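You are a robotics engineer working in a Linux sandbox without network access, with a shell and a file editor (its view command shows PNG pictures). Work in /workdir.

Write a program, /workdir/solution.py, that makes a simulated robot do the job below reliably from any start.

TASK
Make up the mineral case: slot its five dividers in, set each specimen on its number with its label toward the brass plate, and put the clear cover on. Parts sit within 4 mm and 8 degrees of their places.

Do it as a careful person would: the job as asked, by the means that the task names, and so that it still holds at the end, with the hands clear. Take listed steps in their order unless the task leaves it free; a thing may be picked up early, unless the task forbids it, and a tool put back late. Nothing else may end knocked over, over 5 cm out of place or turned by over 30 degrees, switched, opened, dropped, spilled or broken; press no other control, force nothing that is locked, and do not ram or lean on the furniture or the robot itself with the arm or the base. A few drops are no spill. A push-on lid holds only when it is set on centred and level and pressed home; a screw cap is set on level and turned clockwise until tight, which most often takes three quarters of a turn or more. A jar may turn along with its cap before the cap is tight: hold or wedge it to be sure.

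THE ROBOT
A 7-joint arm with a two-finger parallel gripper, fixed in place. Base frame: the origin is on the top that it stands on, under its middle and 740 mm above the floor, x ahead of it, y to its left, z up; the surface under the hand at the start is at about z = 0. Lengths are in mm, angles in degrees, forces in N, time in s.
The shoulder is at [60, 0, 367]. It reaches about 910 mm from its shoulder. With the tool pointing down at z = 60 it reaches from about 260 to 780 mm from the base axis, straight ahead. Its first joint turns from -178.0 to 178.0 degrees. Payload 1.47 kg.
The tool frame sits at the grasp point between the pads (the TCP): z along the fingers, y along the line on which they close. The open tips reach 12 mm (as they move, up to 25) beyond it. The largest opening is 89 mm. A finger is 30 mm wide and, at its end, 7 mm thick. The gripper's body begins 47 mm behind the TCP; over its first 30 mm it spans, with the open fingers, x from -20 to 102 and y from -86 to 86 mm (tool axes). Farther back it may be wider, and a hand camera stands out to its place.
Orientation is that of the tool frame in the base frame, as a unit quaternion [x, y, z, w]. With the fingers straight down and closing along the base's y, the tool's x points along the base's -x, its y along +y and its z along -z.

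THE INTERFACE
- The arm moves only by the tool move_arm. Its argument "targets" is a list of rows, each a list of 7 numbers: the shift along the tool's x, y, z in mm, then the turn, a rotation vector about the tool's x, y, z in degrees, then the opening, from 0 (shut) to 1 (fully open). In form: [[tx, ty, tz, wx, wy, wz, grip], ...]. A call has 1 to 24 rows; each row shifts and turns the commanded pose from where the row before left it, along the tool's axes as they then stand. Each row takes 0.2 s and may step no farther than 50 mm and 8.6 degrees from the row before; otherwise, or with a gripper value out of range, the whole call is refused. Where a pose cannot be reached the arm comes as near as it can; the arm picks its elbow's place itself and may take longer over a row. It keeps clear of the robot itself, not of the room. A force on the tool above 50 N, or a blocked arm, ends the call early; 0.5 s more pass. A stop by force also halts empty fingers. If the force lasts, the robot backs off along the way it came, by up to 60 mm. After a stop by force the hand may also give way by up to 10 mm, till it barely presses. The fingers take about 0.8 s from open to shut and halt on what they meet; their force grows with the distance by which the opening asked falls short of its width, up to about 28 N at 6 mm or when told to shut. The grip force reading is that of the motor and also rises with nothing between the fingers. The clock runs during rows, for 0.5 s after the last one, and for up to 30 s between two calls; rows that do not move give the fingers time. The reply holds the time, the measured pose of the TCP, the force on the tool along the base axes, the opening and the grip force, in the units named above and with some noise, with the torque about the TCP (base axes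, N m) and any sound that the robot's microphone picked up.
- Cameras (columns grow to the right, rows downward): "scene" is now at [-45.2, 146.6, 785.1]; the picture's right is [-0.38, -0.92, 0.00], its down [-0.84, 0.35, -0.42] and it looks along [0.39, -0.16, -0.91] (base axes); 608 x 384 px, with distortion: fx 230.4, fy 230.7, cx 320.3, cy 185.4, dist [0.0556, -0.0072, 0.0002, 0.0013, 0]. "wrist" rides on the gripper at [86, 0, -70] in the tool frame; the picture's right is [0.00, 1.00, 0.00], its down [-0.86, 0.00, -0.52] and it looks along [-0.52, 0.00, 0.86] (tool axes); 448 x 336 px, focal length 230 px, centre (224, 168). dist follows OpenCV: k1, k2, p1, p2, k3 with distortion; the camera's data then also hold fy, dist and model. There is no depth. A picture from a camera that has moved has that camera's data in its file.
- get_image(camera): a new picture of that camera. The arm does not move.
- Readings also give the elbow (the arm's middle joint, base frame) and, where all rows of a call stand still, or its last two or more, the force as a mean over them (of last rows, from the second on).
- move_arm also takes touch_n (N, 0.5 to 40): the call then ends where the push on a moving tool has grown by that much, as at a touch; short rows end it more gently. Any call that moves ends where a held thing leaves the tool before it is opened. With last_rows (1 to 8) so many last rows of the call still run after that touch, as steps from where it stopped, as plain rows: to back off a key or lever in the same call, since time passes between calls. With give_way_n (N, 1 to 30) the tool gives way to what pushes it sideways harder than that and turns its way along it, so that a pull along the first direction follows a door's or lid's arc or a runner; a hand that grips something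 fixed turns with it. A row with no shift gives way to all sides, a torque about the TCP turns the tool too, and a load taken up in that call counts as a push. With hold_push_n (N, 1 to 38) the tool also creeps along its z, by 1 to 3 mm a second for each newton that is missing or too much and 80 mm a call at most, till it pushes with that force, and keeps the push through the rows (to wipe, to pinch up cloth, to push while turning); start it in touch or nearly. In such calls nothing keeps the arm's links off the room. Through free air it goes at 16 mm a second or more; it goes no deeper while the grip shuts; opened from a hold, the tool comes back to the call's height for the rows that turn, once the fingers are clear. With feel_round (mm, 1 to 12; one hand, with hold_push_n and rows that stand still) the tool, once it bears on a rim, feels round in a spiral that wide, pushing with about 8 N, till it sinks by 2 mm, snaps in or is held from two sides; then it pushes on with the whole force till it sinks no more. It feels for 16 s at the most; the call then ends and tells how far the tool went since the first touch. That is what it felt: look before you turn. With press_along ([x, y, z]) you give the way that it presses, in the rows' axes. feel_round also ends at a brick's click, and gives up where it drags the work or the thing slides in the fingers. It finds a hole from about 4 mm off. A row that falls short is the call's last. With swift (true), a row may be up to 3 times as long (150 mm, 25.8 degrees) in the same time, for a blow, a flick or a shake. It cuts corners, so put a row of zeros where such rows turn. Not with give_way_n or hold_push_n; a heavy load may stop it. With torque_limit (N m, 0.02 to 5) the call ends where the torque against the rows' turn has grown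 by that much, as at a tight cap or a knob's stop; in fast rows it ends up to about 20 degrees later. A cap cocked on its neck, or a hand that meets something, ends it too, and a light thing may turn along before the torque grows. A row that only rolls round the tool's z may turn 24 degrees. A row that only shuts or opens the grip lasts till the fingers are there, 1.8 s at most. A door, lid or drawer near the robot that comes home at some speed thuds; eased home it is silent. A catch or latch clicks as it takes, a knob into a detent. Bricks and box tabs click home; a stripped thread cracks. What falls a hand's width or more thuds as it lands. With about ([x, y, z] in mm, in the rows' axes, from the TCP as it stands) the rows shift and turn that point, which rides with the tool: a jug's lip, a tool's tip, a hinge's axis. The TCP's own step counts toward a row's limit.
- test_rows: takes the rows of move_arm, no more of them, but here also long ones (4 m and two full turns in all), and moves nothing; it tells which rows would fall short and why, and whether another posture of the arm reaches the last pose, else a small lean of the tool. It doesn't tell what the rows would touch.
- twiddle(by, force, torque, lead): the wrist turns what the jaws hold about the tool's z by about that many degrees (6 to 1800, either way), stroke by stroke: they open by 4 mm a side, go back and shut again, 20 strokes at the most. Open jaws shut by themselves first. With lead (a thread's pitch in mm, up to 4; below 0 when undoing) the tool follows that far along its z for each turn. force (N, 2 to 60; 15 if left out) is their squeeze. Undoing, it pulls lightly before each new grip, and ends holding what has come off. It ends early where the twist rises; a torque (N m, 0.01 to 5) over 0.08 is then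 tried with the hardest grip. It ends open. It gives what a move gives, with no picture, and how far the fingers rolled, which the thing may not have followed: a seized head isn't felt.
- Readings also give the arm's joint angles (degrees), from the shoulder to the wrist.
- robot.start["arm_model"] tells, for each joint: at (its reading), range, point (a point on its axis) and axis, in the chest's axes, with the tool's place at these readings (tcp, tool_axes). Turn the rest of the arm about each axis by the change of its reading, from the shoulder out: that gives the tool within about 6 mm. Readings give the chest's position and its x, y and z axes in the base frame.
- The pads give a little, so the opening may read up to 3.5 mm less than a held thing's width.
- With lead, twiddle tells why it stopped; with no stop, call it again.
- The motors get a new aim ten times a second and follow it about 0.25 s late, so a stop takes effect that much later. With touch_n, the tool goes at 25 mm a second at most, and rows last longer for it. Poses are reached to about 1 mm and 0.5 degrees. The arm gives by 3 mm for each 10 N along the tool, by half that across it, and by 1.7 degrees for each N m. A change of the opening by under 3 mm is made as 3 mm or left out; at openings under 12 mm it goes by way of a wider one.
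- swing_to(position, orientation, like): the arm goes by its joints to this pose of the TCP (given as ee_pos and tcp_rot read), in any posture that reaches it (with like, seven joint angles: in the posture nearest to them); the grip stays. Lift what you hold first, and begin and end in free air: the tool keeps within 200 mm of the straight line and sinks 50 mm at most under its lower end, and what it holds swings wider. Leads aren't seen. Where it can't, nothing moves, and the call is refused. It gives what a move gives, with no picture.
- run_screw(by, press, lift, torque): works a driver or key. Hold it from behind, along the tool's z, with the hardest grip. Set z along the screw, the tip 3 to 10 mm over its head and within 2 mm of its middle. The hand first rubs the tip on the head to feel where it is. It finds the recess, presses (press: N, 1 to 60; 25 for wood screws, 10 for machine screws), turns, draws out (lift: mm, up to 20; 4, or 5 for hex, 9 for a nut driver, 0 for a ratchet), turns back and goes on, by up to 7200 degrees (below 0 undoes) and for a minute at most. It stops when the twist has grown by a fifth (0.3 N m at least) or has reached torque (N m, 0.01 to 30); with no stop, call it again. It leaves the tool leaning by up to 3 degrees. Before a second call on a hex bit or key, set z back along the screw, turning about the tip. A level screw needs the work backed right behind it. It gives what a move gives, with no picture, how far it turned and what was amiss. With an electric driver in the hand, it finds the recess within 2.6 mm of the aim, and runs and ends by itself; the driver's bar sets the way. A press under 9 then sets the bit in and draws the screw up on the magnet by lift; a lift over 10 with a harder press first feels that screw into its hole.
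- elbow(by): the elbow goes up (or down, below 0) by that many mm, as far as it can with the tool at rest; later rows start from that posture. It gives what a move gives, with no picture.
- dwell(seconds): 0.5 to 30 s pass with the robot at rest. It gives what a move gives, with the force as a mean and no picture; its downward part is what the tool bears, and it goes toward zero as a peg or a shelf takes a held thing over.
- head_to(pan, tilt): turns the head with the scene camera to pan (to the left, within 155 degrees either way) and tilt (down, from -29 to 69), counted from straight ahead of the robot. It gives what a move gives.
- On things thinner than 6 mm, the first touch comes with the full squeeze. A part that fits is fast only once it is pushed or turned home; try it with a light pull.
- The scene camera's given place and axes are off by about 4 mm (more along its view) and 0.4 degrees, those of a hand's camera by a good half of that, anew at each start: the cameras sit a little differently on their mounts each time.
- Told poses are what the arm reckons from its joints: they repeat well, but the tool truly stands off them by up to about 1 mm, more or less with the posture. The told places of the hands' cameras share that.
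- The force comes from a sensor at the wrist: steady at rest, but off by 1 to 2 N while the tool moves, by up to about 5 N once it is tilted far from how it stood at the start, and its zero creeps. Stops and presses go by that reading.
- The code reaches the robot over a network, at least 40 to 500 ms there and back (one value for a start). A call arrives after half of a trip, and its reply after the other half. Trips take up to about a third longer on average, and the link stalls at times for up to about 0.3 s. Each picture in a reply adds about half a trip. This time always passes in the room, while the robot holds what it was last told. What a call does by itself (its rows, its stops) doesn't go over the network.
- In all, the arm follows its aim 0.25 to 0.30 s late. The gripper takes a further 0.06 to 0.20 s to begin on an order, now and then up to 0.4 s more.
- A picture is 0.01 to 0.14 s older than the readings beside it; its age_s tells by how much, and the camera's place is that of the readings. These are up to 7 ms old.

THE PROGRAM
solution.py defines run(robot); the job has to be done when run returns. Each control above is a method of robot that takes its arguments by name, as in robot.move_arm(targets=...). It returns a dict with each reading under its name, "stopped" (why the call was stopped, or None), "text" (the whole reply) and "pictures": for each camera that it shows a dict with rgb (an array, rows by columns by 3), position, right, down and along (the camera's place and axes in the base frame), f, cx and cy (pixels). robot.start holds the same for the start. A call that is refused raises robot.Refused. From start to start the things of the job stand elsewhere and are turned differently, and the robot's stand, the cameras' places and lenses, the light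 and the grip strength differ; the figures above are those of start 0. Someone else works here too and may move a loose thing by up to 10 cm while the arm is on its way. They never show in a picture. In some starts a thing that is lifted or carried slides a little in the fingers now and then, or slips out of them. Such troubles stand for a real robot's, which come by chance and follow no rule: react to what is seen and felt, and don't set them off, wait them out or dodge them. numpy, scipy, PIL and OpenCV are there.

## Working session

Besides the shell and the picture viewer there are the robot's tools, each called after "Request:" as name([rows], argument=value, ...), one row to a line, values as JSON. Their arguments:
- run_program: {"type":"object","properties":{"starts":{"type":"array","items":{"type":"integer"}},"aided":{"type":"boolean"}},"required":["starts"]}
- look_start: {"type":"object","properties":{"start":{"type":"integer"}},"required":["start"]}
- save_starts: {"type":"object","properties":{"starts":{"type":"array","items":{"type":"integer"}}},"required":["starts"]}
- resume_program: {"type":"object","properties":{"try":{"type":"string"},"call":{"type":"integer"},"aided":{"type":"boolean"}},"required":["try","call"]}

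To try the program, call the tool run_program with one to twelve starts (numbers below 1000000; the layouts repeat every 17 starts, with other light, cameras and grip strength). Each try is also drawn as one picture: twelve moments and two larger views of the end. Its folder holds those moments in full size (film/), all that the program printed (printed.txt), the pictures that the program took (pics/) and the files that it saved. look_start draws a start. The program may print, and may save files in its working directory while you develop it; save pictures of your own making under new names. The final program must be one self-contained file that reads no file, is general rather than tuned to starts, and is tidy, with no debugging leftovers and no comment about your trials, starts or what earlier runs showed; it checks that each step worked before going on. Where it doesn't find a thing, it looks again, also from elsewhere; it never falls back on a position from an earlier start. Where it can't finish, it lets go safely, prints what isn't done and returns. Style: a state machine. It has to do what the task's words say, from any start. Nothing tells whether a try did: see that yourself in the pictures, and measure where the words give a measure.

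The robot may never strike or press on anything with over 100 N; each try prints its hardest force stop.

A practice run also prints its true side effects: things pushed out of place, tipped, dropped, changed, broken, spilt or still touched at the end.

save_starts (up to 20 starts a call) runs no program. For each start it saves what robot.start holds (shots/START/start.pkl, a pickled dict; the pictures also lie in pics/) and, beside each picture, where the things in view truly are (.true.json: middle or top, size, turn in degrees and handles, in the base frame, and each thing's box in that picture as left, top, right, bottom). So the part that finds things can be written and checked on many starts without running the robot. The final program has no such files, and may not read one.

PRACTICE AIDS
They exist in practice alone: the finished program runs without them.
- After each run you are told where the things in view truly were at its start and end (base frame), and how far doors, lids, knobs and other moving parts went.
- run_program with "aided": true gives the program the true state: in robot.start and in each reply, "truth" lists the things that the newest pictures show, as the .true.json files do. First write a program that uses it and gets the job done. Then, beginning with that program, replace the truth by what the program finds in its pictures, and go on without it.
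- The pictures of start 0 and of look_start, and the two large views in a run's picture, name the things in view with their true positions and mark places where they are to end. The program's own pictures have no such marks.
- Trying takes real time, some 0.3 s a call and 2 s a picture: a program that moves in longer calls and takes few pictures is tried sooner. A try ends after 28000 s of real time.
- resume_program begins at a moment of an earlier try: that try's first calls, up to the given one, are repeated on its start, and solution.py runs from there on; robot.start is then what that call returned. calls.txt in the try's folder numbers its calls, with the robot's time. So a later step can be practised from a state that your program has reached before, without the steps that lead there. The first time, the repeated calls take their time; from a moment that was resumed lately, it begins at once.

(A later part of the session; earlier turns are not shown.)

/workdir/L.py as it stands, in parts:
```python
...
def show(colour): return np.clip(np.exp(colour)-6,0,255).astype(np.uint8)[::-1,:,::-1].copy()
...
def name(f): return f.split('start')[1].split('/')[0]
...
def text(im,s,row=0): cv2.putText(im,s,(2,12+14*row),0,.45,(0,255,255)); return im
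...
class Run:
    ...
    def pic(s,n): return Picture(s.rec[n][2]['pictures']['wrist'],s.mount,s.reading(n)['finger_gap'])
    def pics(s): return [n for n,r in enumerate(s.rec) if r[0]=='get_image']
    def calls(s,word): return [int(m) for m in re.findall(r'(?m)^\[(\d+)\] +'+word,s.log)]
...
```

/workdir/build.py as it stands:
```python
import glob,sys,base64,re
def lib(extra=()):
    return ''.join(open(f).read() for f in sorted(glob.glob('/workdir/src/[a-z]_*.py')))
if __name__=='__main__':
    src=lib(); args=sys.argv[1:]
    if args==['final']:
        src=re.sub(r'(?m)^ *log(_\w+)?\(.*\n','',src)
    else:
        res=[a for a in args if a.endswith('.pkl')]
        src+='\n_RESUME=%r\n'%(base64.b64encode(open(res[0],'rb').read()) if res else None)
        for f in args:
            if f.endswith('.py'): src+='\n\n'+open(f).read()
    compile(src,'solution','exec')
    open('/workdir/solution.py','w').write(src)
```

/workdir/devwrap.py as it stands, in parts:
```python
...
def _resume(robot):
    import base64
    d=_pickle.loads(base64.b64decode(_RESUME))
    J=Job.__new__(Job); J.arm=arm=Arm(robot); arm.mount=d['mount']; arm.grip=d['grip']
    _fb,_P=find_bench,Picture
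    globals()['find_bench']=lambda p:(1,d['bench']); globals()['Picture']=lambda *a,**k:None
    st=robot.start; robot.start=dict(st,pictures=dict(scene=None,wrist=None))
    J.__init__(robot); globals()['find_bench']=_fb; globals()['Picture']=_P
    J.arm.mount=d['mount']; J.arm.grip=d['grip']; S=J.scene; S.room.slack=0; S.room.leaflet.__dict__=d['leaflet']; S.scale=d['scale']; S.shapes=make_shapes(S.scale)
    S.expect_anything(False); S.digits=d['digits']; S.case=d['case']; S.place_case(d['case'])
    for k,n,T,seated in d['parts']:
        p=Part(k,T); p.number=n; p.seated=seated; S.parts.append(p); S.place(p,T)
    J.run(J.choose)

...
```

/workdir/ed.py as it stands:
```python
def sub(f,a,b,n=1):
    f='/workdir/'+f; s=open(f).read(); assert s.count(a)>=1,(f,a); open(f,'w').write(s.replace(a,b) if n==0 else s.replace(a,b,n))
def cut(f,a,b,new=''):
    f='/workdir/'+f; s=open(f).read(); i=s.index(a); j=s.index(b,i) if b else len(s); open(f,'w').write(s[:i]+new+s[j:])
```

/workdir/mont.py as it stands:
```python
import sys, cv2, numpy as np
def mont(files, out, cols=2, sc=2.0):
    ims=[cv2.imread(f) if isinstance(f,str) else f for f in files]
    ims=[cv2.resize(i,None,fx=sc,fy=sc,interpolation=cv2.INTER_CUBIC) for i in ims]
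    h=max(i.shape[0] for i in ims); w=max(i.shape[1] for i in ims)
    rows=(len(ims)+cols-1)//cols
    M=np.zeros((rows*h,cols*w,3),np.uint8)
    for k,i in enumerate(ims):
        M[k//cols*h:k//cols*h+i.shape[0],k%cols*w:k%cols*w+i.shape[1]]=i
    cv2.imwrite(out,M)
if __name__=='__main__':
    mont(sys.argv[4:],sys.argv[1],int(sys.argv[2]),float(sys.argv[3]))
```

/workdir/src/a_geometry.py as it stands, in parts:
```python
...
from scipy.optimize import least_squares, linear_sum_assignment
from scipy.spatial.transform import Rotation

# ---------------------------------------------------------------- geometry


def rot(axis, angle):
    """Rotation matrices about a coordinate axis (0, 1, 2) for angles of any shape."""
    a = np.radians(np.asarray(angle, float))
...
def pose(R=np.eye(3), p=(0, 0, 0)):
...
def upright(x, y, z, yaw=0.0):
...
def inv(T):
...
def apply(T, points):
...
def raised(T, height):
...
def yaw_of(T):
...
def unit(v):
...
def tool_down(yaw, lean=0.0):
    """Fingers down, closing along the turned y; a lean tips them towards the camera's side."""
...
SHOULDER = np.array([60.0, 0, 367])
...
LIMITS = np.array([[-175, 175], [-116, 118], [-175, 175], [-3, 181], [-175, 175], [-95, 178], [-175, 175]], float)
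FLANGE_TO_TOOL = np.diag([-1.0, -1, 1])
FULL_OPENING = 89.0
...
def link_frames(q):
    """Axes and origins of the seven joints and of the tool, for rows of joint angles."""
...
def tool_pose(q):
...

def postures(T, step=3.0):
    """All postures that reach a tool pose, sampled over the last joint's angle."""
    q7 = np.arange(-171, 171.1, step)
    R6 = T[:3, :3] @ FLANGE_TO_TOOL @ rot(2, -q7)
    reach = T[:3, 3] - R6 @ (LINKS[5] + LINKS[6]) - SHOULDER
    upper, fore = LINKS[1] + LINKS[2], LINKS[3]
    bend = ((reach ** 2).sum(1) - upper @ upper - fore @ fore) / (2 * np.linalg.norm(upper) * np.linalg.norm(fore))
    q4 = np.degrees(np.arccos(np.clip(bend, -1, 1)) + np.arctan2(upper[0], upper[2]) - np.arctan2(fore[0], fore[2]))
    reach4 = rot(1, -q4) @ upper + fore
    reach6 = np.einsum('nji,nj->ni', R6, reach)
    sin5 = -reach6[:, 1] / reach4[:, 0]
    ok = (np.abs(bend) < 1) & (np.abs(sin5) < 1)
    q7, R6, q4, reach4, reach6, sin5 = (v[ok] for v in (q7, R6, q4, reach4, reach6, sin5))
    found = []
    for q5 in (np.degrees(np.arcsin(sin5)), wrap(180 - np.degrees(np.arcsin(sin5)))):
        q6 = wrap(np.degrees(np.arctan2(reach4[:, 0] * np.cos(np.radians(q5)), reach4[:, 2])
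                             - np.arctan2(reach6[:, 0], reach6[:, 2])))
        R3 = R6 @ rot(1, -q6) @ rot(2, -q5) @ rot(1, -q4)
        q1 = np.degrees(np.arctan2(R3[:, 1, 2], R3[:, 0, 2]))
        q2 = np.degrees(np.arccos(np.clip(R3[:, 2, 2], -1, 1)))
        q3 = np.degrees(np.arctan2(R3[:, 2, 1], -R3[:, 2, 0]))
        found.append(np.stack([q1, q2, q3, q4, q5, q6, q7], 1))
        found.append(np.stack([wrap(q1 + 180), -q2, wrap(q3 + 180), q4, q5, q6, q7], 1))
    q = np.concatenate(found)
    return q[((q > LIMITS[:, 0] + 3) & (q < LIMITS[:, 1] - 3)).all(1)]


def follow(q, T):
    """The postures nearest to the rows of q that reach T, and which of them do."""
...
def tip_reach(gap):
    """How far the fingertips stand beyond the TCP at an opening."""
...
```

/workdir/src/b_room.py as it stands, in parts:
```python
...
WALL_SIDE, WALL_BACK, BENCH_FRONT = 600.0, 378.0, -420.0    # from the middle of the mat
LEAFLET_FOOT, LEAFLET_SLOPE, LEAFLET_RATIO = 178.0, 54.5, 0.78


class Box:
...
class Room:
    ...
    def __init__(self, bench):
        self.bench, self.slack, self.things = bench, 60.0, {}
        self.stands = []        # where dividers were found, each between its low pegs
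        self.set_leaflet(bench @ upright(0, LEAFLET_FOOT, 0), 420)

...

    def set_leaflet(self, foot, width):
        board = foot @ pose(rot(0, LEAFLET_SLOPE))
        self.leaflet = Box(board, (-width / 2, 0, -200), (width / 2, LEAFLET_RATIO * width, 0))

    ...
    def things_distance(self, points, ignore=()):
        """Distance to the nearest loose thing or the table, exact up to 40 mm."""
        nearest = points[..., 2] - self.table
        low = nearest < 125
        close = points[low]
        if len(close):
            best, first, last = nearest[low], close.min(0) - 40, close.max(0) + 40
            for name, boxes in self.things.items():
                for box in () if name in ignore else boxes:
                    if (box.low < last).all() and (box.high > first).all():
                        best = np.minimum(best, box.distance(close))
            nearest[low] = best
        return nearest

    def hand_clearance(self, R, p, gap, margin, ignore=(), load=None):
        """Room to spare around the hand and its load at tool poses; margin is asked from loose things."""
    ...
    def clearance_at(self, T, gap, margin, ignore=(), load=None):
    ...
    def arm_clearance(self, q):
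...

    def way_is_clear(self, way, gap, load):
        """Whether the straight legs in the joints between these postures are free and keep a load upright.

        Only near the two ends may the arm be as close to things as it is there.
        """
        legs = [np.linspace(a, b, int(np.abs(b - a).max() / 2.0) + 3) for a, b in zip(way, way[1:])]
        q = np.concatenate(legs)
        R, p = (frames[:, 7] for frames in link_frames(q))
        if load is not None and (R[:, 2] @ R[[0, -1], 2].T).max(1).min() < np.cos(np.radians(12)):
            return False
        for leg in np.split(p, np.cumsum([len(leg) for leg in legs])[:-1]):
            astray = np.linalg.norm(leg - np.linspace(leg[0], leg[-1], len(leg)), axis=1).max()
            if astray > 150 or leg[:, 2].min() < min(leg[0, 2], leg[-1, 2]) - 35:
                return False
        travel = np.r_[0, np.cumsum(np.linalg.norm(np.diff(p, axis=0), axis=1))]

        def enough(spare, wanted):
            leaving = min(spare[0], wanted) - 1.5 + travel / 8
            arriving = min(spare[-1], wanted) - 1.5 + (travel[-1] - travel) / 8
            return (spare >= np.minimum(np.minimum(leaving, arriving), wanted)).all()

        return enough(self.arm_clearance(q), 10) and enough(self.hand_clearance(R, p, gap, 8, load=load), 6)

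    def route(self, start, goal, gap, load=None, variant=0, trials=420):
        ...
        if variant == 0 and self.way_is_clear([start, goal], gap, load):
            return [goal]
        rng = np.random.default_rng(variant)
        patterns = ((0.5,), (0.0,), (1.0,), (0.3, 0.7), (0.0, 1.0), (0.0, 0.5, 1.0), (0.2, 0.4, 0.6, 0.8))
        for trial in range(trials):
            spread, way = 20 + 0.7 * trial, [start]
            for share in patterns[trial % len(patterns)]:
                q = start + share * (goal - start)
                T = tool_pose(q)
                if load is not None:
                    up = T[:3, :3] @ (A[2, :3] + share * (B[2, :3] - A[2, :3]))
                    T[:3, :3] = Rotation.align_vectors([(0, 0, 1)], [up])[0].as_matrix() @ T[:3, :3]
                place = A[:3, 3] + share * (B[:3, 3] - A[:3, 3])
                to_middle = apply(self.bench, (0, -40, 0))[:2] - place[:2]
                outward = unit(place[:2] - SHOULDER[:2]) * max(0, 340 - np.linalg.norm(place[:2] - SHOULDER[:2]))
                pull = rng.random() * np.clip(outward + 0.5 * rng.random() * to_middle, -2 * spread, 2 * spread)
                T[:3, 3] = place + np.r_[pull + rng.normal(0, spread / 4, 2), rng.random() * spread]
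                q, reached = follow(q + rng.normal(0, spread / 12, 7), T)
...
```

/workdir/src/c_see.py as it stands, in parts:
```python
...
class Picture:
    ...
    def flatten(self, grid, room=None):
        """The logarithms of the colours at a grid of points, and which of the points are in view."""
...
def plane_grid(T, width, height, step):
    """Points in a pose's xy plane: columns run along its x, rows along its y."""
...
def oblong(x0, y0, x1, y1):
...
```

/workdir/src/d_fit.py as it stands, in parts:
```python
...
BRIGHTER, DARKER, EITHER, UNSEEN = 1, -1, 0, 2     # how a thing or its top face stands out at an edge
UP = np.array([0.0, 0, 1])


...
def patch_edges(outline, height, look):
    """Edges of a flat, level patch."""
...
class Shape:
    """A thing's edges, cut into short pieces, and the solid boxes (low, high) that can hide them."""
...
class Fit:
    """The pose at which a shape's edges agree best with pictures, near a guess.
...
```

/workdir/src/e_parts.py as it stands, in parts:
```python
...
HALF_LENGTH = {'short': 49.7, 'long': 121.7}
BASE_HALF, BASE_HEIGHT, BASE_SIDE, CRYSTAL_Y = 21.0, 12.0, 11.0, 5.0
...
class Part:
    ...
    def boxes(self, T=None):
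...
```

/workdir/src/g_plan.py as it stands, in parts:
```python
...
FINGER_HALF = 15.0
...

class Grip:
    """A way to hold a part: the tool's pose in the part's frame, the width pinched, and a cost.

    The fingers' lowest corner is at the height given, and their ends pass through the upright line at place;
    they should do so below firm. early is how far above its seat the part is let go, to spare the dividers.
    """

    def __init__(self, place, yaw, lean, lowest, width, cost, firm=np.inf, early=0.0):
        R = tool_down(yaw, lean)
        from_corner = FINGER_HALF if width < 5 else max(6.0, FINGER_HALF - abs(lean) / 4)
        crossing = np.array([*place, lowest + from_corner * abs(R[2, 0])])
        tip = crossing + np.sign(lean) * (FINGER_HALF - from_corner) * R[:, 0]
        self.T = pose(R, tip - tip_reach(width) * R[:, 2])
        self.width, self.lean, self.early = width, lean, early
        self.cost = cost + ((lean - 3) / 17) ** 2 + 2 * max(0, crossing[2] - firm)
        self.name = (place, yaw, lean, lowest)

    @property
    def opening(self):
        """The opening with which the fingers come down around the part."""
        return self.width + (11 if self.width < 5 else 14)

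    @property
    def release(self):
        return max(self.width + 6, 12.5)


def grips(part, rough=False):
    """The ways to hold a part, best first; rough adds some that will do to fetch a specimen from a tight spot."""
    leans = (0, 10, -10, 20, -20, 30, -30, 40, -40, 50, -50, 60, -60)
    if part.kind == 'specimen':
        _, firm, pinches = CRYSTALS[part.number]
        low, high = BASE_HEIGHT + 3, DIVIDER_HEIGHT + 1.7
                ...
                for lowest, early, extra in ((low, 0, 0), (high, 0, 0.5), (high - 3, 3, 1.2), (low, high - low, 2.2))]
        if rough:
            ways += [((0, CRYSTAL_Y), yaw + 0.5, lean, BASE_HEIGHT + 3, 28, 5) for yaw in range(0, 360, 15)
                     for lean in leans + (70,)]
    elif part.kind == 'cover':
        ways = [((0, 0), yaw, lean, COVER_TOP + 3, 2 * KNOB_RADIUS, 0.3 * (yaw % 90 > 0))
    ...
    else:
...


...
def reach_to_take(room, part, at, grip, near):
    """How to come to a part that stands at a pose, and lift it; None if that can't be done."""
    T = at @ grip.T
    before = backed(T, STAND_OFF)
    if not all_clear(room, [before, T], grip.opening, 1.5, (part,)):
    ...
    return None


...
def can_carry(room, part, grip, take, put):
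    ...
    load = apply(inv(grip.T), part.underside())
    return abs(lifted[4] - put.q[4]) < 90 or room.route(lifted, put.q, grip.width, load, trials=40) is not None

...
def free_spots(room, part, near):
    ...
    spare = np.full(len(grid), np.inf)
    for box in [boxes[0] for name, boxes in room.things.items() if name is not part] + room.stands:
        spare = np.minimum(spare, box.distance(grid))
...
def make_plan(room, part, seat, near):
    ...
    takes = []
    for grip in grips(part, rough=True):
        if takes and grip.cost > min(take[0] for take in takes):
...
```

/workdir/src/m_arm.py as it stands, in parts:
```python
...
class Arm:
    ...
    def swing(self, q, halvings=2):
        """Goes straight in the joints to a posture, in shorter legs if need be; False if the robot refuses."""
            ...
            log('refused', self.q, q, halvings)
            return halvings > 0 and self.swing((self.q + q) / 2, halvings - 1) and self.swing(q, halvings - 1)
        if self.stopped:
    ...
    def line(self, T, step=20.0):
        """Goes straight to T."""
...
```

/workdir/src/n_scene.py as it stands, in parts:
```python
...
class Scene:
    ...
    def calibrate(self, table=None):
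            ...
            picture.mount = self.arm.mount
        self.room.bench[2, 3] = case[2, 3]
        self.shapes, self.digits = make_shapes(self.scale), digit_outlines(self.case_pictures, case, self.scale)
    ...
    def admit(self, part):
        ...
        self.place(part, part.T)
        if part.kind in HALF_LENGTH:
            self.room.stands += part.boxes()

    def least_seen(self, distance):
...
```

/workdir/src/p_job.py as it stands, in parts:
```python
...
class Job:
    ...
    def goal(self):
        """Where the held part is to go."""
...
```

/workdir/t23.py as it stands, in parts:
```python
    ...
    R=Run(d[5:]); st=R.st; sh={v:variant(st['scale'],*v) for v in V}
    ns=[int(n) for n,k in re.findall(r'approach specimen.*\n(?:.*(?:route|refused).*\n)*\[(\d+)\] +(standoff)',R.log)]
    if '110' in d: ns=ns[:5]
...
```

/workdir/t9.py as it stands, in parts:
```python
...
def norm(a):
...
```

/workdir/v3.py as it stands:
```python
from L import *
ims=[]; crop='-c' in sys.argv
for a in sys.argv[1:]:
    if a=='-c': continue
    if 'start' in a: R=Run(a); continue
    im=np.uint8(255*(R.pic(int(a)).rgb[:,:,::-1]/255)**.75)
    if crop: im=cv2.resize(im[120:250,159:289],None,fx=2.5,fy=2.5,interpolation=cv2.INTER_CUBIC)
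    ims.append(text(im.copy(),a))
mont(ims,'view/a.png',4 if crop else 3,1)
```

```bash
cd /workdir && python3 - <<'EOF'
from ed import *
cut('src/b_room.py',"    def way_is_clear",None,'''    def leg_is_clear(self, a, b, gap, load, ups):
        """Whether the straight way in the joints between two postures is free and keeps a load upright.

        ups are the directions in the tool's axes that may point up. Only near the two ends may the arm be
        as close to things as it is there.
        """
        q = np.linspace(a, b, int(np.abs(b - a).max() / 2.0) + 3)
        R, p = (frames[:, 7] for frames in link_frames(q))
        if load is not None and (R[:, 2] @ ups.T).max(1).min() < np.cos(np.radians(12)):
            return False
        travel = np.r_[0, np.cumsum(np.linalg.norm(np.diff(p, axis=0), axis=1))]

        def enough(spare, wanted):
            leaving = min(spare[0], wanted) - 1.5 + travel / 8
            arriving = min(spare[-1], wanted) - 1.5 + (travel[-1] - travel) / 8
            return (spare >= np.minimum(np.minimum(leaving, arriving), wanted)).all()

        return enough(self.arm_clearance(q), 10) and enough(self.hand_clearance(R, p, gap, 8, load=load), 6)

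    def waypoints(self, start, goal, gap, load, spread, rng):
        """Free postures scattered by about spread millimetres along the way from start to goal."""
        A, B = tool_pose(start), tool_pose(goal)
        for share in np.clip(np.linspace(-0.3, 1.3, 28), 0, 1):
            q = start + share * (goal - start)
            T = tool_pose(q)
            up = T[:3, :3] @ (A[2, :3] + share * (B[2, :3] - A[2, :3]))
            T[:3, :3] = Rotation.align_vectors([UP], [up])[0].as_matrix() @ T[:3, :3]
            place = T[:3, 3] + rng.random() * (A[:3, 3] + share * (B[:3, 3] - A[:3, 3]) - T[:3, 3])
            to_middle = apply(self.bench, (0, -40, 0))[:2] - place[:2]
            outward = unit(place[:2] - SHOULDER[:2]) * max(0, 340 - np.linalg.norm(place[:2] - SHOULDER[:2]))
            pull = rng.random() * np.clip(outward + 0.5 * rng.random() * to_middle, -2 * spread, 2 * spread)
            T[:3, 3] = place + np.r_[pull + rng.normal(0, spread / 4, 2), rng.random() * spread]
            q, reached = follow(q + rng.normal(0, spread / 12, 7), T)
            if (reached[0] and (q > LIMITS[:, 0] + 3).all() and (q < LIMITS[:, 1] - 3).all()
                    and self.arm_clearance(q)[0] > 0 and self.clearance_at(T, gap, 8, load=load) > 0):
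                yield q[0]

    def route(self, start, goal, gap, load=None, variant=0, spreads=(30, 60, 120, 200, 300, 300)):
        """Postures to pass on the way from start to goal, the goal included; None if no way is found."""
        A, B = tool_pose(start), tool_pose(goal)
        if self.clearance_at(B, gap, 0, load=load) < 0:
            return None
        rng, ups = np.random.default_rng(variant), np.array([A[2, :3], B[2, :3]])
        nodes, clear = [start, goal], {(0, 1): False} if variant else {}
        for spread in (0, *spreads):
            nodes += self.waypoints(start, goal, gap, load, spread, rng) if spread else []
            height = link_frames(nodes)[1][:, 7, 2] * (0.02 if load is None else 0.15)
            costs = 25 + cdist(nodes, nodes) + height + height[:, None]
            for (i, j), free in clear.items():
                costs[i, j] = costs[j, i] = costs[i, j] * free
            for _ in range(250):
                way, following = [0], dijkstra(costs, indices=1, return_predecessors=True)[1]
                if following[0] < 0:
                    break
                while way[-1] != 1:
                    i, j = sorted((way[-1], following[way[-1]]))
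                    if (i, j) not in clear:
                        clear[i, j] = self.leg_is_clear(nodes[i], nodes[j], gap, load, ups)
                    if not clear[i, j]:
                        costs[i, j] = costs[j, i] = 0
                        break
                    way.append(following[way[-1]])
                else:
                    return [nodes[k] for k in way[1:]]
        return None
''')
sub('src/a_geometry.py','''def postures(T''','''def bulges(a, b):
    """Whether the tool strays far from the straight line while the joints go straight between two postures."""
    p = link_frames(np.linspace(a, b, 25))[1][:, 7]
    astray = np.linalg.norm(p - np.linspace(p[0], p[-1], len(p)), axis=1).max()
    return astray > 150 or p[:, 2].min() < min(p[0, 2], p[-1, 2]) - 35


def postures(T''')
sub('src/a_geometry.py',"from scipy.spatial.transform","from scipy.sparse.csgraph import dijkstra\nfrom scipy.spatial.distance import cdist\nfrom scipy.spatial.transform")
sub('src/a_geometry.py',"geometry\n\n","geometry\n\nUP = np.array([0.0, 0, 1])\n\n")
sub('src/d_fit.py',"UP = np.array([0.0, 0, 1])\n","")
sub('src/m_arm.py','''        T = tool_pose(q)
        try:''','''        T, halfway = tool_pose(q), (self.q + q) / 2
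        if bulges(self.q, q):
            return self.swing(halfway, halvings) and self.swing(q, halvings)
        try:''')
sub('src/m_arm.py',"self.swing((self.q + q) / 2, halvings - 1)","self.swing(halfway, halvings - 1)")
sub('src/g_plan.py',"load, trials=40)","load, spreads=(60,))")
EOF
python3 t24.py | cut -c1-170
```

```text
025_start104 60 [10.3 -6.5] [-131.7  -15.5] None 1.4s (np.float64(34.976615642794), np.float64(16.04892329665529), array([106.08,  62.05]))
025_start104 60 [10.3 -6.5] [-152.3  -26.8] None 1.5s (np.float64(34.976615642794), np.float64(81.60623820897695), array([106.08,  64.29]))
025_start104 60 [10.3 -6.5] [-127.7  -43.3] None 1.3s (np.float64(34.976615642794), np.float64(9.092883686341679), array([106.08,  52.26]))
025_start104 60 [10.3 -6.5] [-133.1  -53.5] None 1.4s (np.float64(34.976615642794), np.float64(38.39393320270699), array([106.08,  79.05]))
025_start104 60 [10.3 -6.5] [-106.2  -61. ] None 1.2s (np.float64(34.976615642794), np.float64(7.026395465928772), array([106.08,  42.76]))
025_start104 60 [10.3 -6.5] [-140.7  -65.6] None 1.5s (np.float64(34.976615642794), np.float64(36.36568387602273), array([106.08,  76.58]))
025_start109 71 [ 55. -22.] [-159.3  -36. ] 2 1.2s 
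025_start110 82 [-74.2  16.4] [ 77.2 100.7] 1 0.0s 
025_start110 104 [25.8 43.3] [-154.2  -28.9] 2 0.1s 
025_start110 104 [25.8 43.3] [161.8 -31.8] None 1.5s (np.float64(77.67713165090584), np.float64(17.025332883180837), array([134.76,  25.35]))
025_start110 104 [25.8 43.3] [160.8 -30.2] None 1.5s (np.float64(77.67713165090584), np.float64(19.715380104220557), array([134.76,  18.71]))
025_start110 104 [25.8 43.3] [161.1 -28.9] None 1.6s (np.float64(77.67713165090584), np.float64(24.288583194936564), array([134.76,  15.  ]))
025_start110 126 [-98.9  17.5] [152.5 -32.9] None 1.9s (np.float64(17.57764653104323), np.float64(28.649370092978415), array([72.75, 21.79]))
025_start112 78 [-150.   -46.5] [ 34.3 -22.2] 3 1.6s 
025_start112 78 [-150.   -46.5] [ 53. -19.] 3 1.6s 
025_start112 78 [-150.   -46.5] [ 60.9 -17.9] 3 1.6s 
025_start112 78 [-150.   -46.5] [  5.6 -46.8] None 1.6s (np.float64(6.326923049966126), np.float64(103.89987528241991), array([73.02, 38.64]))
025_start112 217 [-142.9  -13. ] [46.6 22. ] 3 0.2s 
025_start112 217 [-142.9  -13. ] [24.9 25.7] 3 0.2s 
025_start112 217 [-142.9  -13. ] [47.3 11.8] 2 0.1s 
025_start112 217 [-142.9  -13. ] [46.1 33.1] 3 0.2s 
025_start116 54 [70.5 -3.3] [-104.8   25.3] 2 0.0s 
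025_start116 54 [70.5 -3.3] [-111.1   15. ] 2 0.0s 
025_start116 54 [70.5 -3.3] [-123.2    5.1] 2 0.0s 
025_start116 54 [70.5 -3.3] [-131.6    5.7] 2 0.0s 
025_start116 54 [70.5 -3.3] [-114.4    6.2] 2 0.0s 
025_start116 54 [70.5 -3.3] [-119.1    7.5] 2 0.0s 
025_start116 54 [70.5 -3.3] [-95.    5.7] 2 0.0s 
025_start116 54 [70.5 -3.3] [-116.1   -5.1] 1 0.0s 
025_start116 54 [70.5 -3.3] [-101.    18.1] 2 0.0s 
025_start116 54 [70.5 -3.3] [-137.3  -10.1] 1 0.0s 
025_start116 54 [70.5 -3.3] [-122.2  -17.9] 1 0.0s 
025_start116 54 [70.5 -3.3] [-133.7   16.1] 2 0.0s 
025_start118 227 [27.8 22.5] [-48.6 -24.2] 3 0.2s 
025_start118 234 [-16.    3.7] [26.8 22.6] 4 0.1s 
025_start118 235 [-16.    3.7] [28.  22.9] 4 0.1s 
025_start118 236 [-16.    3.7] [26.8 22.4] 4 0.1s 
26 37
```

```bash
cd /workdir && python3 - <<'EOF'
from ed import *
sub('src/b_room.py',"""            q = start + share * (goal - start)
            T = tool_pose(q)
""","""            q = start + share * (goal - start)
            q[1:6] += rng.random() * min(1, spread / 200) * (EASY_POSTURE - q[1:6])
            T = tool_pose(q)
""")
sub('src/a_geometry.py',"FLANGE_TO_TOOL =","EASY_POSTURE = np.array([10, 0, 125, 0, 45])      # of the second to the sixth joint\nFLANGE_TO_TOOL =")
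EOF
python3 t24.py | cut -c1-70 | grep -v " 0.[01]s"
```

```text
025_start104 60 [10.3 -6.5] [-131.7  -15.5] None 1.5s (np.float64(34.9
025_start104 60 [10.3 -6.5] [-152.3  -26.8] None 1.5s (np.float64(34.9
025_start104 60 [10.3 -6.5] [-127.7  -43.3] None 1.4s (np.float64(34.9
025_start104 60 [10.3 -6.5] [-133.1  -53.5] None 1.6s (np.float64(34.9
025_start104 60 [10.3 -6.5] [-106.2  -61. ] None 1.1s (np.float64(34.9
025_start104 60 [10.3 -6.5] [-140.7  -65.6] None 1.5s (np.float64(34.9
025_start109 71 [ 55. -22.] [-159.3  -36. ] 3 0.6s 
025_start110 104 [25.8 43.3] [161.8 -31.8] None 1.5s (np.float64(77.67
025_start110 104 [25.8 43.3] [160.8 -30.2] None 1.4s (np.float64(77.67
025_start110 104 [25.8 43.3] [161.1 -28.9] None 1.2s (np.float64(77.67
025_start110 126 [-98.9  17.5] [152.5 -32.9] None 1.6s (np.float64(17.
025_start112 78 [-150.   -46.5] [ 53. -19.] 3 1.3s 
025_start112 78 [-150.   -46.5] [ 60.9 -17.9] 3 1.3s 
025_start112 78 [-150.   -46.5] [  5.6 -46.8] 3 1.1s 
025_start112 217 [-142.9  -13. ] [46.6 22. ] 3 0.2s 
025_start112 217 [-142.9  -13. ] [24.9 25.7] 2 0.4s 
025_start112 217 [-142.9  -13. ] [46.1 33.1] 2 0.3s 
27 37
```

```bash
cd /workdir && for s in 109 111 118; do echo == $s; grep -E "plan specimen 3|^\[[0-9]+\] +specimen 3" runs/025_start$s/log.txt | cut -c1-120 | uniq -f1 | (head -3; echo ...; tail -4) ; done; awk '/STATE approach specimen 3/{f=1} /STATE approach specimen 4/{f=0} f' runs/025_start111/log.txt | grep -E "closed|staged|hold|down|found|on table" | tail -52 | cut -c1-250 | head -30; cat t10.py
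```

```text
== 109
[98]   specimen 3 (calcite) [ -70.6 -188.5   -3.3] 167.80 1 [-0.6  0.5  0.7 -0.2  0.   0. ]
[236] plan specimen 3 (calcite) ((0, 5.0), 270.5, -10, 15.0) 9.30 False
[254] plan specimen 3 (calcite) ((0, 5.0), 120.5, 20, 15.0) 7.93 False
...
== 111
[61]   specimen 3 (calcite) [  -0.1 -178.8   -3.2] -6.70 1 [-0.1  0.2  0.8 -0.7  0.   0. ]
[225] plan specimen 3 (calcite) ((0, 5.0), 105.5, -20, 15.0) 9.87 False
[240] plan specimen 3 (calcite) ((0, 5.0), 90.5, -20, 15.0) 9.66 False
...
== 118
[78]   specimen 3 (calcite) [ 127.1 -160.1   -7.7] -84.70 1 [ 0.1 -0.1  0.3  0.3  0.   0. ]
[215] plan specimen 3 (calcite) ((0, 5.0), 15.5, 20, 15.0) 14.26 False
[233] plan specimen 3 (calcite) ((0, 5.0), 0, 20, 15.0) 10.04 True
...
[285]   found again True specimen 3 (calcite) [   3.1 -180.8   -3.2] [0.1 1.2 0.8 0.1 0.  0. ]
[292]   closed 21.60 28 [ 1.4 -0.3  4.7] [-0.  -0.2 -1.6]
[300]   found again True specimen 3 (calcite) [   4.3 -181.1   -3.2] [ 0.3  0.9  0.8 -0.3  0.   0. ]
[307]   closed 21.60 28 [1.1 0.2 4.7] [ 0.   0.1 -1. ]
[315]   found again True specimen 3 (calcite) [   3.7 -180.5   -3.2] [-0.3  0.5  0.8 -0.3  0.   0. ]
[322]   closed 21.60 28 [ 1.4 -0.7  4.3] [ 1.2 -0.5 -0.7]
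[330]   found again True specimen 3 (calcite) [   5.2 -180.7   -3.2] [ 0.2  0.3  0.8 -0.2  0.   0. ]
[337]   closed 21.20 28 [ 0.8 -0.3  6.3] [ 0.2  0.1 -1.5]
[345]   found again True specimen 3 (calcite) [   7.1 -180.5   -3.2] [ 0.1  1.5  0.8 -0.1  0.   0. ]
[352]   closed 21.60 28 [1.5 0.1 5.2] [ 0.5  0.3 -1. ]
[360]   found again True specimen 3 (calcite) [   8.5 -181.8   -3.2] [-0.5  1.2  0.8 -0.7  0.   0. ]
[367]   closed 21.20 28 [ 2.   0.4 11.4] [-0.1 -1.  -3.4]
[375]   found again True specimen 3 (calcite) [  10.  -178.4   -3.2] [ 0.   1.6  0.8 -0.3  0.   0. ]
[382]   closed 22.40 28 [-0.4 -0.3  7.8] [-0.2 -0.5 -2.6]
[383]   on table 0.13 49 [-1.2  0.4  0.1 -0.  -0.  -0.3] turned 0.38 [ 4.9 -1.8  0.7  2.5  1.6 23.8] err [ -5.4   3.7  -3.2 -26.5   0.    9. ] or [-0.9  6.9 -2.2 -2.4  3.   9. ]
[385]   hold 0.11 49 [ 0.1  2.  -0.1 -0.4  0.1 -1.5] slid 0.20 46 [ 0.2 -0.4  3.7 -1.1  2.   3.5] gap 20.40 err [ -4.3   3.1  -1.5 -28.1   0.7  12. ] then [ -6.4   3.   -1.6 -29.6   0.3  12. ] or [ -3.3   2.7   2.4 -24.7   1.9  12. ]
[388]   hold 0.08 51 [0.2 1.7 0.2 0.4 0.3 0.2] slid 0.27 50 [-0.3 -1.1  3.  -2.7  8.1  7.8] gap 20.40 err [ -4.7  -0.1  -2.  -27.9   0.2  12. ] then [ -6.3  -0.9  -1.7 -27.7   0.3  12. ] or [ -1.3  -0.7   1.9 -20.1   8.4  12. ]
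[388] STATE set_down specimen 3 (calcite)
[391]   down (0, 0) [-0.7 -0.4  5.7] [-0.2 -0.3  0.1] 20.40
[394]   staged 0.10 57 [-2.4  1.4 -0.   0.  -0.  -4. ] err [ -2.2   9.1  -3.2 -36.    0.   10. ]
[401]   found again True specimen 3 (calcite) [ 233.9 -405.2   -3.2] [ 0.9  1.8 -3.2 -0.2  0.  10. ]
[414]   found again True specimen 3 (calcite) [ 233.8 -405.    -3.2] [ 0.8  2.  -3.2  0.1  0.  10. ]
[421]   closed 20.40 20.50 [-0.8  0.   5.2] [-0.8  0.3 -2.3]
[422]   on table 0.38 25 [-2.3  0.7 -0.1  0.  -0.  -1.5] turned 0.48 [ 1.7  2.3  0.1  1.3  5.1 -0.5] err [-2.9  0.6 -3.2 -1.4  0.   9. ] or [-0.2 -1.4 -2.9 -0.4  5.3  9. ]
[424]   hold 0.46 25 [-0.   0.3 -0.1 -0.1  1.8  0.2] slid 0.59 25 [ 1.2  0.3 -1.6 -0.3  5.2  0. ] gap 20.40 err [-4.   0.5 -3.2 -0.4  0.3  9. ] then [-3.6  0.3 -3.4 -0.3  1.7  9. ] or [-4.3 -0.  -5.  -0.4  5.1  9. ]
[426]   hold 0.38 25 [-0.  -0.2 -0.1 -0.2  0.  -0.3] slid 0.48 24 [-0.9  2.3  1.1  1.9 -0.2  1.1] gap 20.40 err [ 3.6 -0.6 -4.3 -1.2  0.1  4. ] then [ 3.5 -0.9 -4.4 -1.6  0.3  4. ] or [ 3.2  2.2 -3.  -0.1  1.8  4. ]
[426] STATE set_down specimen 3 (calcite)
[430]   down (0, 0) [-0.9  0.3 11.8] [-0.2 -0.4  0.6] 20.40
[433]   hold 0.29 25 [ 0.3 -0.3  0.1 -0.2 -0.1 -0.4] slid 0.38 25 [-0.4  2.3  1.1  1.3  0.6  0.5] gap 20.40 err [ 3.7 -0.9 -4.8 -1.2  0.1  4. ] then [ 3.9 -1.3 -4.7 -1.6  0.3  4. ] or [ 3.7  1.7 -3.6 -0.8  1.4  4. ]
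[437]   down (1.2, 0) [-0.8  0.1 11.7] [ 0.  -0.5  0.9] 20.40
from L import *
names=[m[0] for m in MINERALS]
def layout(s):
    T={}
    for k in (s,s+17):
        for t in truth(k): T.setdefault(t['name']+(str(np.round(np.array(t['centre'][:2])/15)) if 'short' in t['name'] else ''),t)
    for f in runs():
        if int(name(f))%17==s:
            for k,t in load(f)['known'].items():
                if 'short' not in k: T.setdefault(k,t)
    st=load(f'shots/{s}/start.pkl'); B=find_bench([Picture(st['pictures']['scene']),Picture(st['pictures']['wrist'],gap=89)])[1]
    if s==8: B=B@inv(upright(16.2,31.8,0,6.1))
    return T,B,np.array(st['joint angles'])
for s in map(int,sys.argv[1:]):
    T,B,q=layout(s); c=T['mineral case']; z=c['foot_top_z'][0]; B[2,3]=z; room=Room(B); room.slack=0
    if s in (2,7): room.set_leaflet(B@upright({2:80,7:39}[s],178,0),406)
    C=upright(*c['centre'][:2],z,c['yaw'])@pose(p=(0,6,0)); room.things['case']=[Box(C,*b) for b in [slab(PLINTH,0,FLOOR)]+wall_slabs()]
    parts=[]; ns=0
    for k,t in T.items():
        kind=next((x for x in ('short','long','specimen','cover') if x in k),None)
        if not kind: continue
        p=Part(kind,upright(*t['centre'][:2],z,t['yaw']))
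        if kind=='specimen': p.number=names.index(k.split()[0])
        if kind=='short':
            if any(o.kind=='short' and apart(o.T,p.T)<10 for o in parts): continue
            p.number=ns; ns+=1
        parts.append(p); room.things[p]=p.boxes()
    parts.sort(key=lambda p:(['short','long','specimen','cover'].index(p.kind),p.number)); out=[]; t0=time.time()
    for p in parts:
        seat=C@seat_in_case(p.kind,p.number,1); pl=make_plan(room,p,seat,q); tag=p.kind[:2]+str(p.number)
        if pl is None: out.append(tag+':NONE%s'%p.T[:2,3].round()+('' if any(reach_to_take(room,p,p.T,g,q) for g in grips(p,True)) else 'notake')+str(seat[:2,3].round()))
        else: out.append('%s:%.0f/%d%s'%(tag,pl.cost,pl.grip.lean,'' if pl.final else 'S')+('' if p.kind=='specimen' or not pl.grip.name[0][0] else '@%d'%pl.grip.name[0][0]))
        p.T=seat; room.things[p]=p.boxes()
    print(s,'%.0fs'%(time.time()-t0),' '.join(out),flush=True)
```

```bash
cd /workdir && python3 v3.py 025_start111 388 394 401 && grep -E "^\[61\]" runs/025_start111/log.txt | grep -E "divider|cover" | cut -c1-120; python3 -c "
from L import *
R=Run('025_start111'); st=R.st
print(apply(inv(st['bench']),(233.9,-405,0)), yaw_of(st['bench']), inv(st['bench'])@st['leaflet']['T'], st['leaflet']['half'])
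for k,n,T,s in st['parts']:
    if k in('short','long'): print(k,(inv(st['bench'])@T)[:2,3])
"
```

```text
[61]   a long divider [ 361.4 -346.    -3.2] -8.70 1 [-0.6  1.   0.8 -0.7  0.   0. ]
[61]   the cover [  34.2 -363.7   -3.2] -18.90 2 None
[61]   a short divider [ 295.4 -412.8   -3.2] -105.40 1 [-0.6  0.2  0.8 -0.4  0.   0. ]
[61]   a short divider [ 341.6 -442.3   -3.2] -107.70 1 [-0.4  0.7  0.8 -0.7  0.   0. ]
[61]   a short divider [ 411.  -425.9   -3.2] -83.70 1 [-0.   0.1  0.8 -0.7  0.   0. ]
[61]   a short divider [ 459.7 -451.9   -3.2] -116.20 1 [-0.3  0.1  0.8 -0.2  0.   0. ]
[61] plan a short divider ((0, 0), 180, 0, 8) 1.50 True
[61] STATE approach a short divider
[118.69  65.57   3.21] 173.71413253855323 [[  1.     0.03  -0.04  32.53]
 [ -0.05   0.58  -0.81 355.63]
 [ -0.     0.81   0.58  66.24]
 [  0.     0.     0.     1.  ]] [197.   153.66 100.  ]
long [-1.55 -6.99]
short [56.71 66.59]
short [ 7.51 90.87]
short [-59.58  66.95]
short [-110.87   87.49]
```

View /workdir/view/a.png

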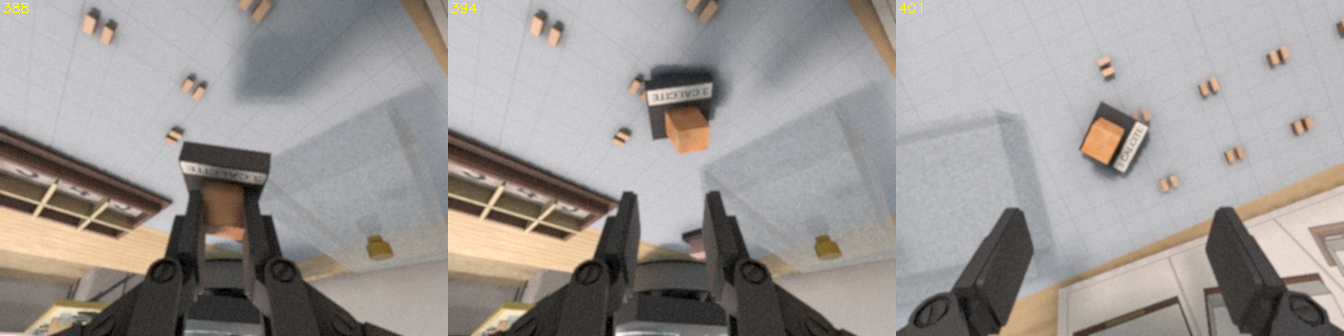

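```bash
cd /workdir && cat > t25.py <<'EOF'
from L import *
ims=[]
for d in sorted(glob.glob('runs/02[45]*')+glob.glob('runs/019*')):
    R=Run(d[5:]); st=R.st; B=st['bench']; n=R.pics()[0]
    P=R.pic(n); g=plane_grid(raised(B@upright(0,40,0),6),400,260,1.25)
    c,s=P.flatten(g); im=show(c); im=np.uint8(255*(im/255)**.7)
    for x in(-130,130): cv2.line(im,(int(160+x/1.25),0),(int(160+x/1.25),208),(0,0,255))
    for y in(-30,130): cv2.line(im,(0,int(104-(y-40)/1.25)),(320,int(104-(y-40)/1.25)),(0,0,255))
    ims.append(text(im,d[-3:]))
mont(ims,'view/a.png',4,1)
EOF
python3 t25.py
```

```text
(no output)
```

View /workdir/view/a.png

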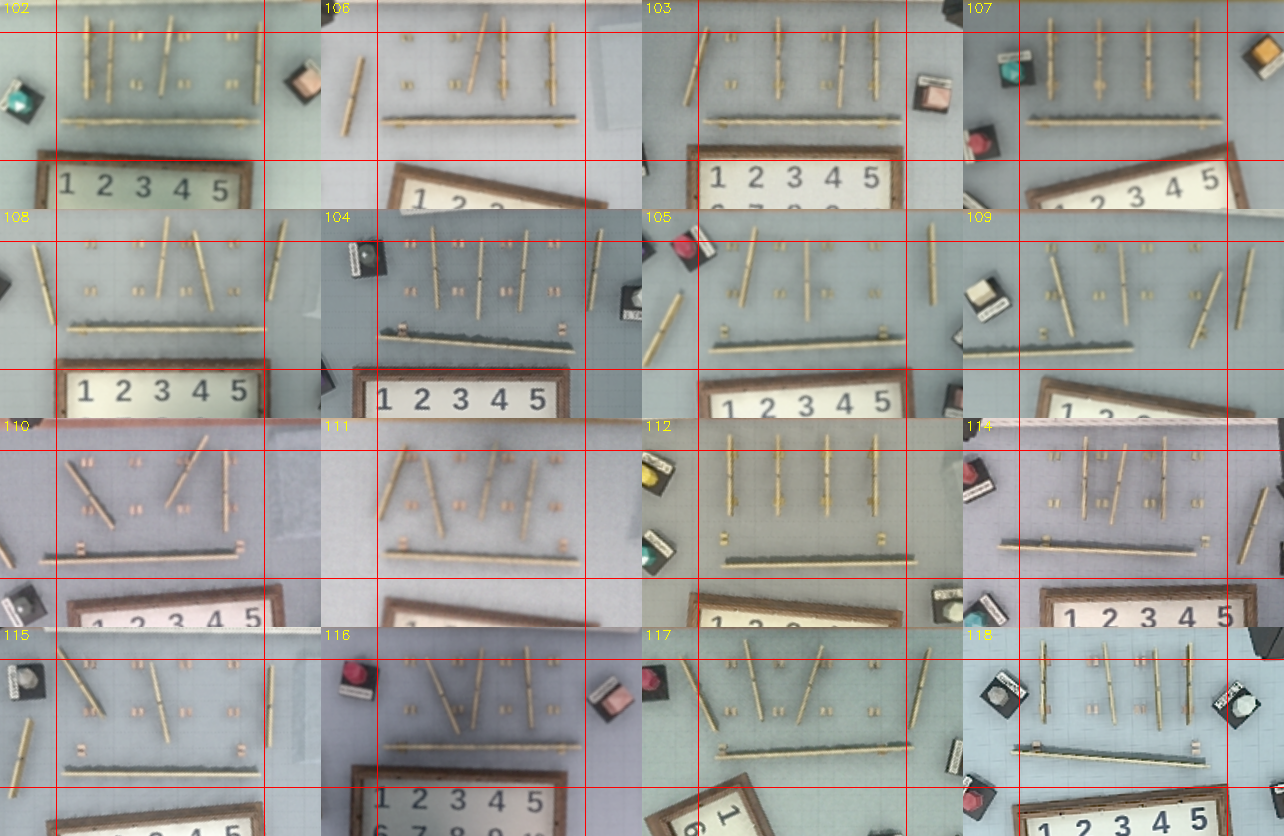

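```bash
cd /workdir && sed -n '/^\[23[3-9]\]/p;/^\[24[0-1]\]/p' runs/025_start110/log.txt | cut -c1-150 | grep -E "plan|touched|standoff"; cat > t25.py <<'EOF'
from L import *
def peg(x,y,a,b,h,s): return [oblong(x+k*s*(a<b)-a,y+k*s*(a>b)-b,x+k*s*(a<b)+a,y+k*s*(a>b)+b) for k in(-1,1)]
for run in ('025_start111','025_start110','025_start104','025_start115','024_start108','025_start118'):
    R=Run(run); B=R.st['bench']; ns=R.calls('standoff')[:5]; P=[R.pic(n) for n in ns]
    best=[]
    for h in (6,7,8,9,10,11):
        for y0,y1 in((64,124),):
          for a,b,s in((2,4,4),(2.5,4,4.5),(2,3,4),(2.5,5,4.5),(2,5,4)):
            e=sum([patch_edges(o,h,EITHER) for x in(-90,-30,30,90) for y in(y0,y1) for o in peg(x,y,a,b,h,s)],[])
            f=Fit(Shape(e,(),8),B,P,(2,2,0,0,0,.3)); best.append((round(f.quality,2),h,a,b,s,f.move[[0,1,5]].round(1).tolist()))
    q,h,a,b,s,m=max(best); print(run,sorted(best)[::-1][:2],round(R.st['scale'],3))
    e=sum([patch_edges(o,h,EITHER) for x in(-100,100) for o in peg(x,18,b,a,h,s)],[])
    f=Fit(Shape(e,(),8),B,P,(2,2,0,0,0,.3)); print('   long',round(f.quality,2),f.move)
EOF
python3 t25.py | sed 's/np.float..//g'
```

```text
[235] plan a short divider ((0, 0), 0, 20, 3.5) 4.31 True
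[238]   standoff 0.77 26 [-0.1 -0.3  0.1  0.  -0.  -0.1] err [-0.2 -0.1  0.3 -0.4  0.   0. ]
[240]   touched on the way down [ 0.2  0.6 -3.4] [-1.1  0.1  1.1]
025_start111 [((0.46), 7, 2.5, 5, 4.5, [1.2, -3.9, -0.6]), ((0.43), 7, 2, 5, 4, [1.0, -3.9, -0.6])] 1.008
   long 0.54 [ 0.73 -3.69 -0.   -0.   -0.    0.55]
025_start110 [((0.6), 6, 2.5, 5, 4.5, [0.7, -6.7, 0.8]), ((0.48), 7, 2.5, 5, 4.5, [1.1, -6.6, 0.8])] 1.0
   long 0.45 [-1.61 -3.66  0.    0.    0.    0.7 ]
025_start104 [((0.74), 6, 2.5, 5, 4.5, [1.2, 2.9, 0.0]), ((0.66), 6, 2, 5, 4, [1.2, 2.9, 0.0])] 1.002
   long 0.76 [ 1.25  1.17 -0.   -0.    0.    0.02]
025_start115 [((0.64), 6, 2.5, 5, 4.5, [1.1, 0.3, -0.1]), ((0.57), 6, 2, 5, 4, [1.1, 0.3, -0.1])] 1.003
   long 0.78 [ 1.08 -1.36 -0.   -0.   -0.   -0.1 ]
024_start108 [((0.6), 6, 2.5, 5, 4.5, [2.7, 3.6, 0.1]), ((0.53), 6, 2, 5, 4, [2.7, 3.7, 0.1])] 1.0
   long 0.44 [ 2.31  1.44 -0.   -0.    0.    0.01]
025_start118 [((0.44), 6, 2.5, 4, 4.5, [-4.9, 4.4, -0.1]), ((0.44), 6, 2, 4, 4, [-5.2, 4.4, -0.1])] 1.0
   long 0.29 [-0.11  2.61 -0.   -0.    0.    0.28]
```

```bash
cd /workdir && python3 - <<'EOF'
from ed import *
sub('src/b_room.py',"LEAFLET_FOOT, LEAFLET_SLOPE, LEAFLET_RATIO = 178.0, 54.5, 0.78\n","""LEAFLET_FOOT, LEAFLET_SLOPE, LEAFLET_RATIO = 178.0, 54.5, 0.78
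PEGS = [(x, y) for x in (-90, -30, 30, 90) for y in (65, 125)] + [(-100, 18), (100, 18)]    # the mat's divider stands
""")
sub('src/b_room.py',"        self.stands = []        # where dividers were found, each between its low pegs\n","        self.pegs = []\n")
sub('src/b_room.py',"    def set_leaflet(self","""    def set_table(self, height):
        self.bench[2, 3] = height
        self.pegs = [Box(self.bench @ upright(x, y, 0), (-11, -11, 0), (11, 11, 6)) for x, y in PEGS]

    def set_leaflet(self""")
sub('src/b_room.py',"for name, boxes in self.things.items():\n                for box in ()","for name, boxes in [('pegs', self.pegs), *self.things.items()]:\n                for box in ()")
sub('src/n_scene.py',"self.room.bench[2, 3] = case[2, 3]","self.room.set_table(case[2, 3])")
sub('src/n_scene.py',"""        if part.kind in HALF_LENGTH:
            self.room.stands += part.boxes()
""","")
sub('src/g_plan.py',"+ room.stands:","+ room.pegs:")
sub('L.py',"S.scale=d['scale'];","S.scale=d['scale']; room.set_table(room.table);")
sub('devwrap.py',"S.room.slack=0;","S.room.slack=0; S.room.set_table(S.room.table);")
sub('t10.py',"room.slack=0","room.slack=0; room.set_table(z)")
cut('src/g_plan.py',"class Grip:","def grips(",'''class Grip:
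    """A way to hold a part: the tool's pose in the part's frame, the width pinched, and a cost.

    The fingers' lowest corner is at the height given, and their ends pass through the upright line at place;
    they should do so below firm. early is how far above its seat the part is let go, to spare the dividers.
    twist is how far the closing fingers turn a square part until its sides lie on them.
    """

    def __init__(self, place, yaw, lean, lowest, width, cost, firm=np.inf, early=0.0, twist=0):
        R = tool_down(yaw, lean)
        from_corner = FINGER_HALF if width < 5 else max(6.0, FINGER_HALF - abs(lean) / 4)
        crossing = np.array([*place, lowest + from_corner * abs(R[2, 0])])
        tip = crossing + np.sign(lean) * (FINGER_HALF - from_corner) * R[:, 0]
        self.T = pose(R, tip - tip_reach(width) * R[:, 2])
        self.width, self.lean, self.early, self.twist = width, lean, early, upright(0, 0, 0, twist)
        self.opening = width * np.abs(self.twist[0]).sum() + (11 if width < 5 else 14)
        self.release = max(width + 6, 12.5)
        self.cost = cost + ((lean - 3) / 17) ** 2 + 2 * max(0, crossing[2] - firm)
        self.name = (place, yaw + twist, lean, lowest)


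''')
sub('src/g_plan.py',"""            ways += [((0, CRYSTAL_Y), yaw + 0.5, lean, BASE_HEIGHT + 3, 28, 5) for yaw in range(0, 360, 15)
                     for lean in leans + (70,)]
""","""            ways += [((0, 0), yaw, lean, 2.5, 2 * BASE_HALF, 1 + abs(twist) / 6, np.inf, 0, twist)
                     for yaw in range(0, 360, 90) for twist in (0, 15, -15, 28, -28) for lean in leans + (70,)]
""")
sub('src/g_plan.py',"def grips(part, rough=False):","def grips(part, any_seat=False):")
sub('src/g_plan.py',"best first; rough adds some that will do to fetch a specimen from a tight spot.","best first; any_seat adds those by a specimen's base, for which the case has no room.")
sub('src/g_plan.py',"        if rough:\n","        if any_seat:\n")
sub('src/g_plan.py',"rough=True","any_seat=True")
sub('src/g_plan.py',"any_seat","by_base",0)
sub('src/g_plan.py',"    T = at @ grip.T\n    before","    T = at @ grip.twist @ grip.T\n    before")
sub('t10.py',"+('' if p.kind=='specimen' or","+('B%d'%pl.grip.name[1] if pl.grip.width>40 else '')+('' if p.kind=='specimen' or")
EOF
python3 t10.py 7 8 9 10 11 12 13 16
```

```text
7 12s sh0:1/0 sh1:2/0 sh2:4/-10 sh3:6/-20 lo0:2/0@-48 sp0:6/-20 sp1:1/0 sp2:6/-10SB270 sp3:3/10 sp4:4/-20 sp5:9/-20 sp6:2/10 sp7:4/-10 sp8:6/30 sp9:10/-20 co0:2/10
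8 14s sh0:2/0 sh1:2/0 sh2:4/10 sh3:5/10 lo0:2/0@-48 sp0:5/-10 sp1:2/0 sp2:NONE[-177. -116.]notake[ 290. -161.] sp3:3/-10 sp4:6/20S sp5:14/40SB152 sp6:2/0 sp7:4/-10 sp8:5/10 sp9:8/-20 co0:2/10
9 12s sh0:2/0 sh1:2/0 sh2:2/0 sh3:2/0 lo0:2/0 sp0:6/-10 sp1:3/-10 sp2:9/-20SB90 sp3:3/0 sp4:8/30 sp5:5/-20 sp6:8/30SB180 sp7:3/0 sp8:3/0 sp9:5/0
10 8s sh0:1/0 sh1:1/0 sh2:2/0 sh3:4/20 lo0:2/0 sp0:5/-10 sp1:2/0 sp3:2/-10 sp4:3/-10 sp5:13/40SB255 sp6:2/0 sp7:3/10 sp8:3/10 sp9:9/10 co0:2/0
11 11s sh0:1/0 sh1:1/0 sh2:2/0 sh3:3/20 lo0:1/0 sp0:4/-10 sp1:2/10 sp2:4/-10 sp3:3/10 sp4:4/-10 sp5:1/0 sp6:1/0 sp7:3/0 sp8:4/-10 sp9:NONE[313. 447.][162. 185.]
12 9s sh0:1/0 sh1:2/0 sh2:3/20 sh3:4/20 lo0:2/0@-48 sp0:2/0 sp1:2/0 sp2:4/0 sp3:3/10 sp4:3/-10 sp5:6/-20 sp6:2/10 sp7:5/10 sp8:4/10 sp9:12/30S
13 12s sh0:6/-20 sh1:3/0 sh2:2/0 sh3:2/0 lo0:3/0 sp0:6/10 sp1:4/10 sp2:4/0 sp3:3/0 sp4:8/-30 sp5:6/-20 sp6:5/-10 sp7:4/-10 sp8:20/50S sp9:5/0
16 6s sh0:2/0 sh1:2/0 sh2:2/0 sh3:3/10 lo0:2/0 sp0:3/0 sp1:3/0 sp2:14/50SB90 sp3:3/0 sp4:3/-10 sp5:4/-10 sp6:2/0 sp7:4/10 sp8:3/10 sp9:6/-10
```

Request:
look_start(start=11)

```text
t: 0.0
ee_pos: [150.8, 330.2, 239.0]
tcp_rot: [0.001, 1.0, -0.001, -0.001]
wrist_force: [0.0, 0.0, 0.0]
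wrist_torque: [0.0, 0.0, 0.0]
finger_gap: 88.7
grasp_force: 0.1
joint angles: [68.6, -17.3, 6.0, 150.1, 2.5, 47.3, -107.2]
elbow: [40.9, -33.1, 662.1]
chest position: [0.0, 0.0, 367.0]
chest axes: [[1.0, 0.0, 0.0], [0.0, 1.0, 0.0], [0.0, 0.0, 1.0]]
pictures: runs/026_start11/pics/000_scene.png, runs/026_start11/pics/000_wrist.png
```

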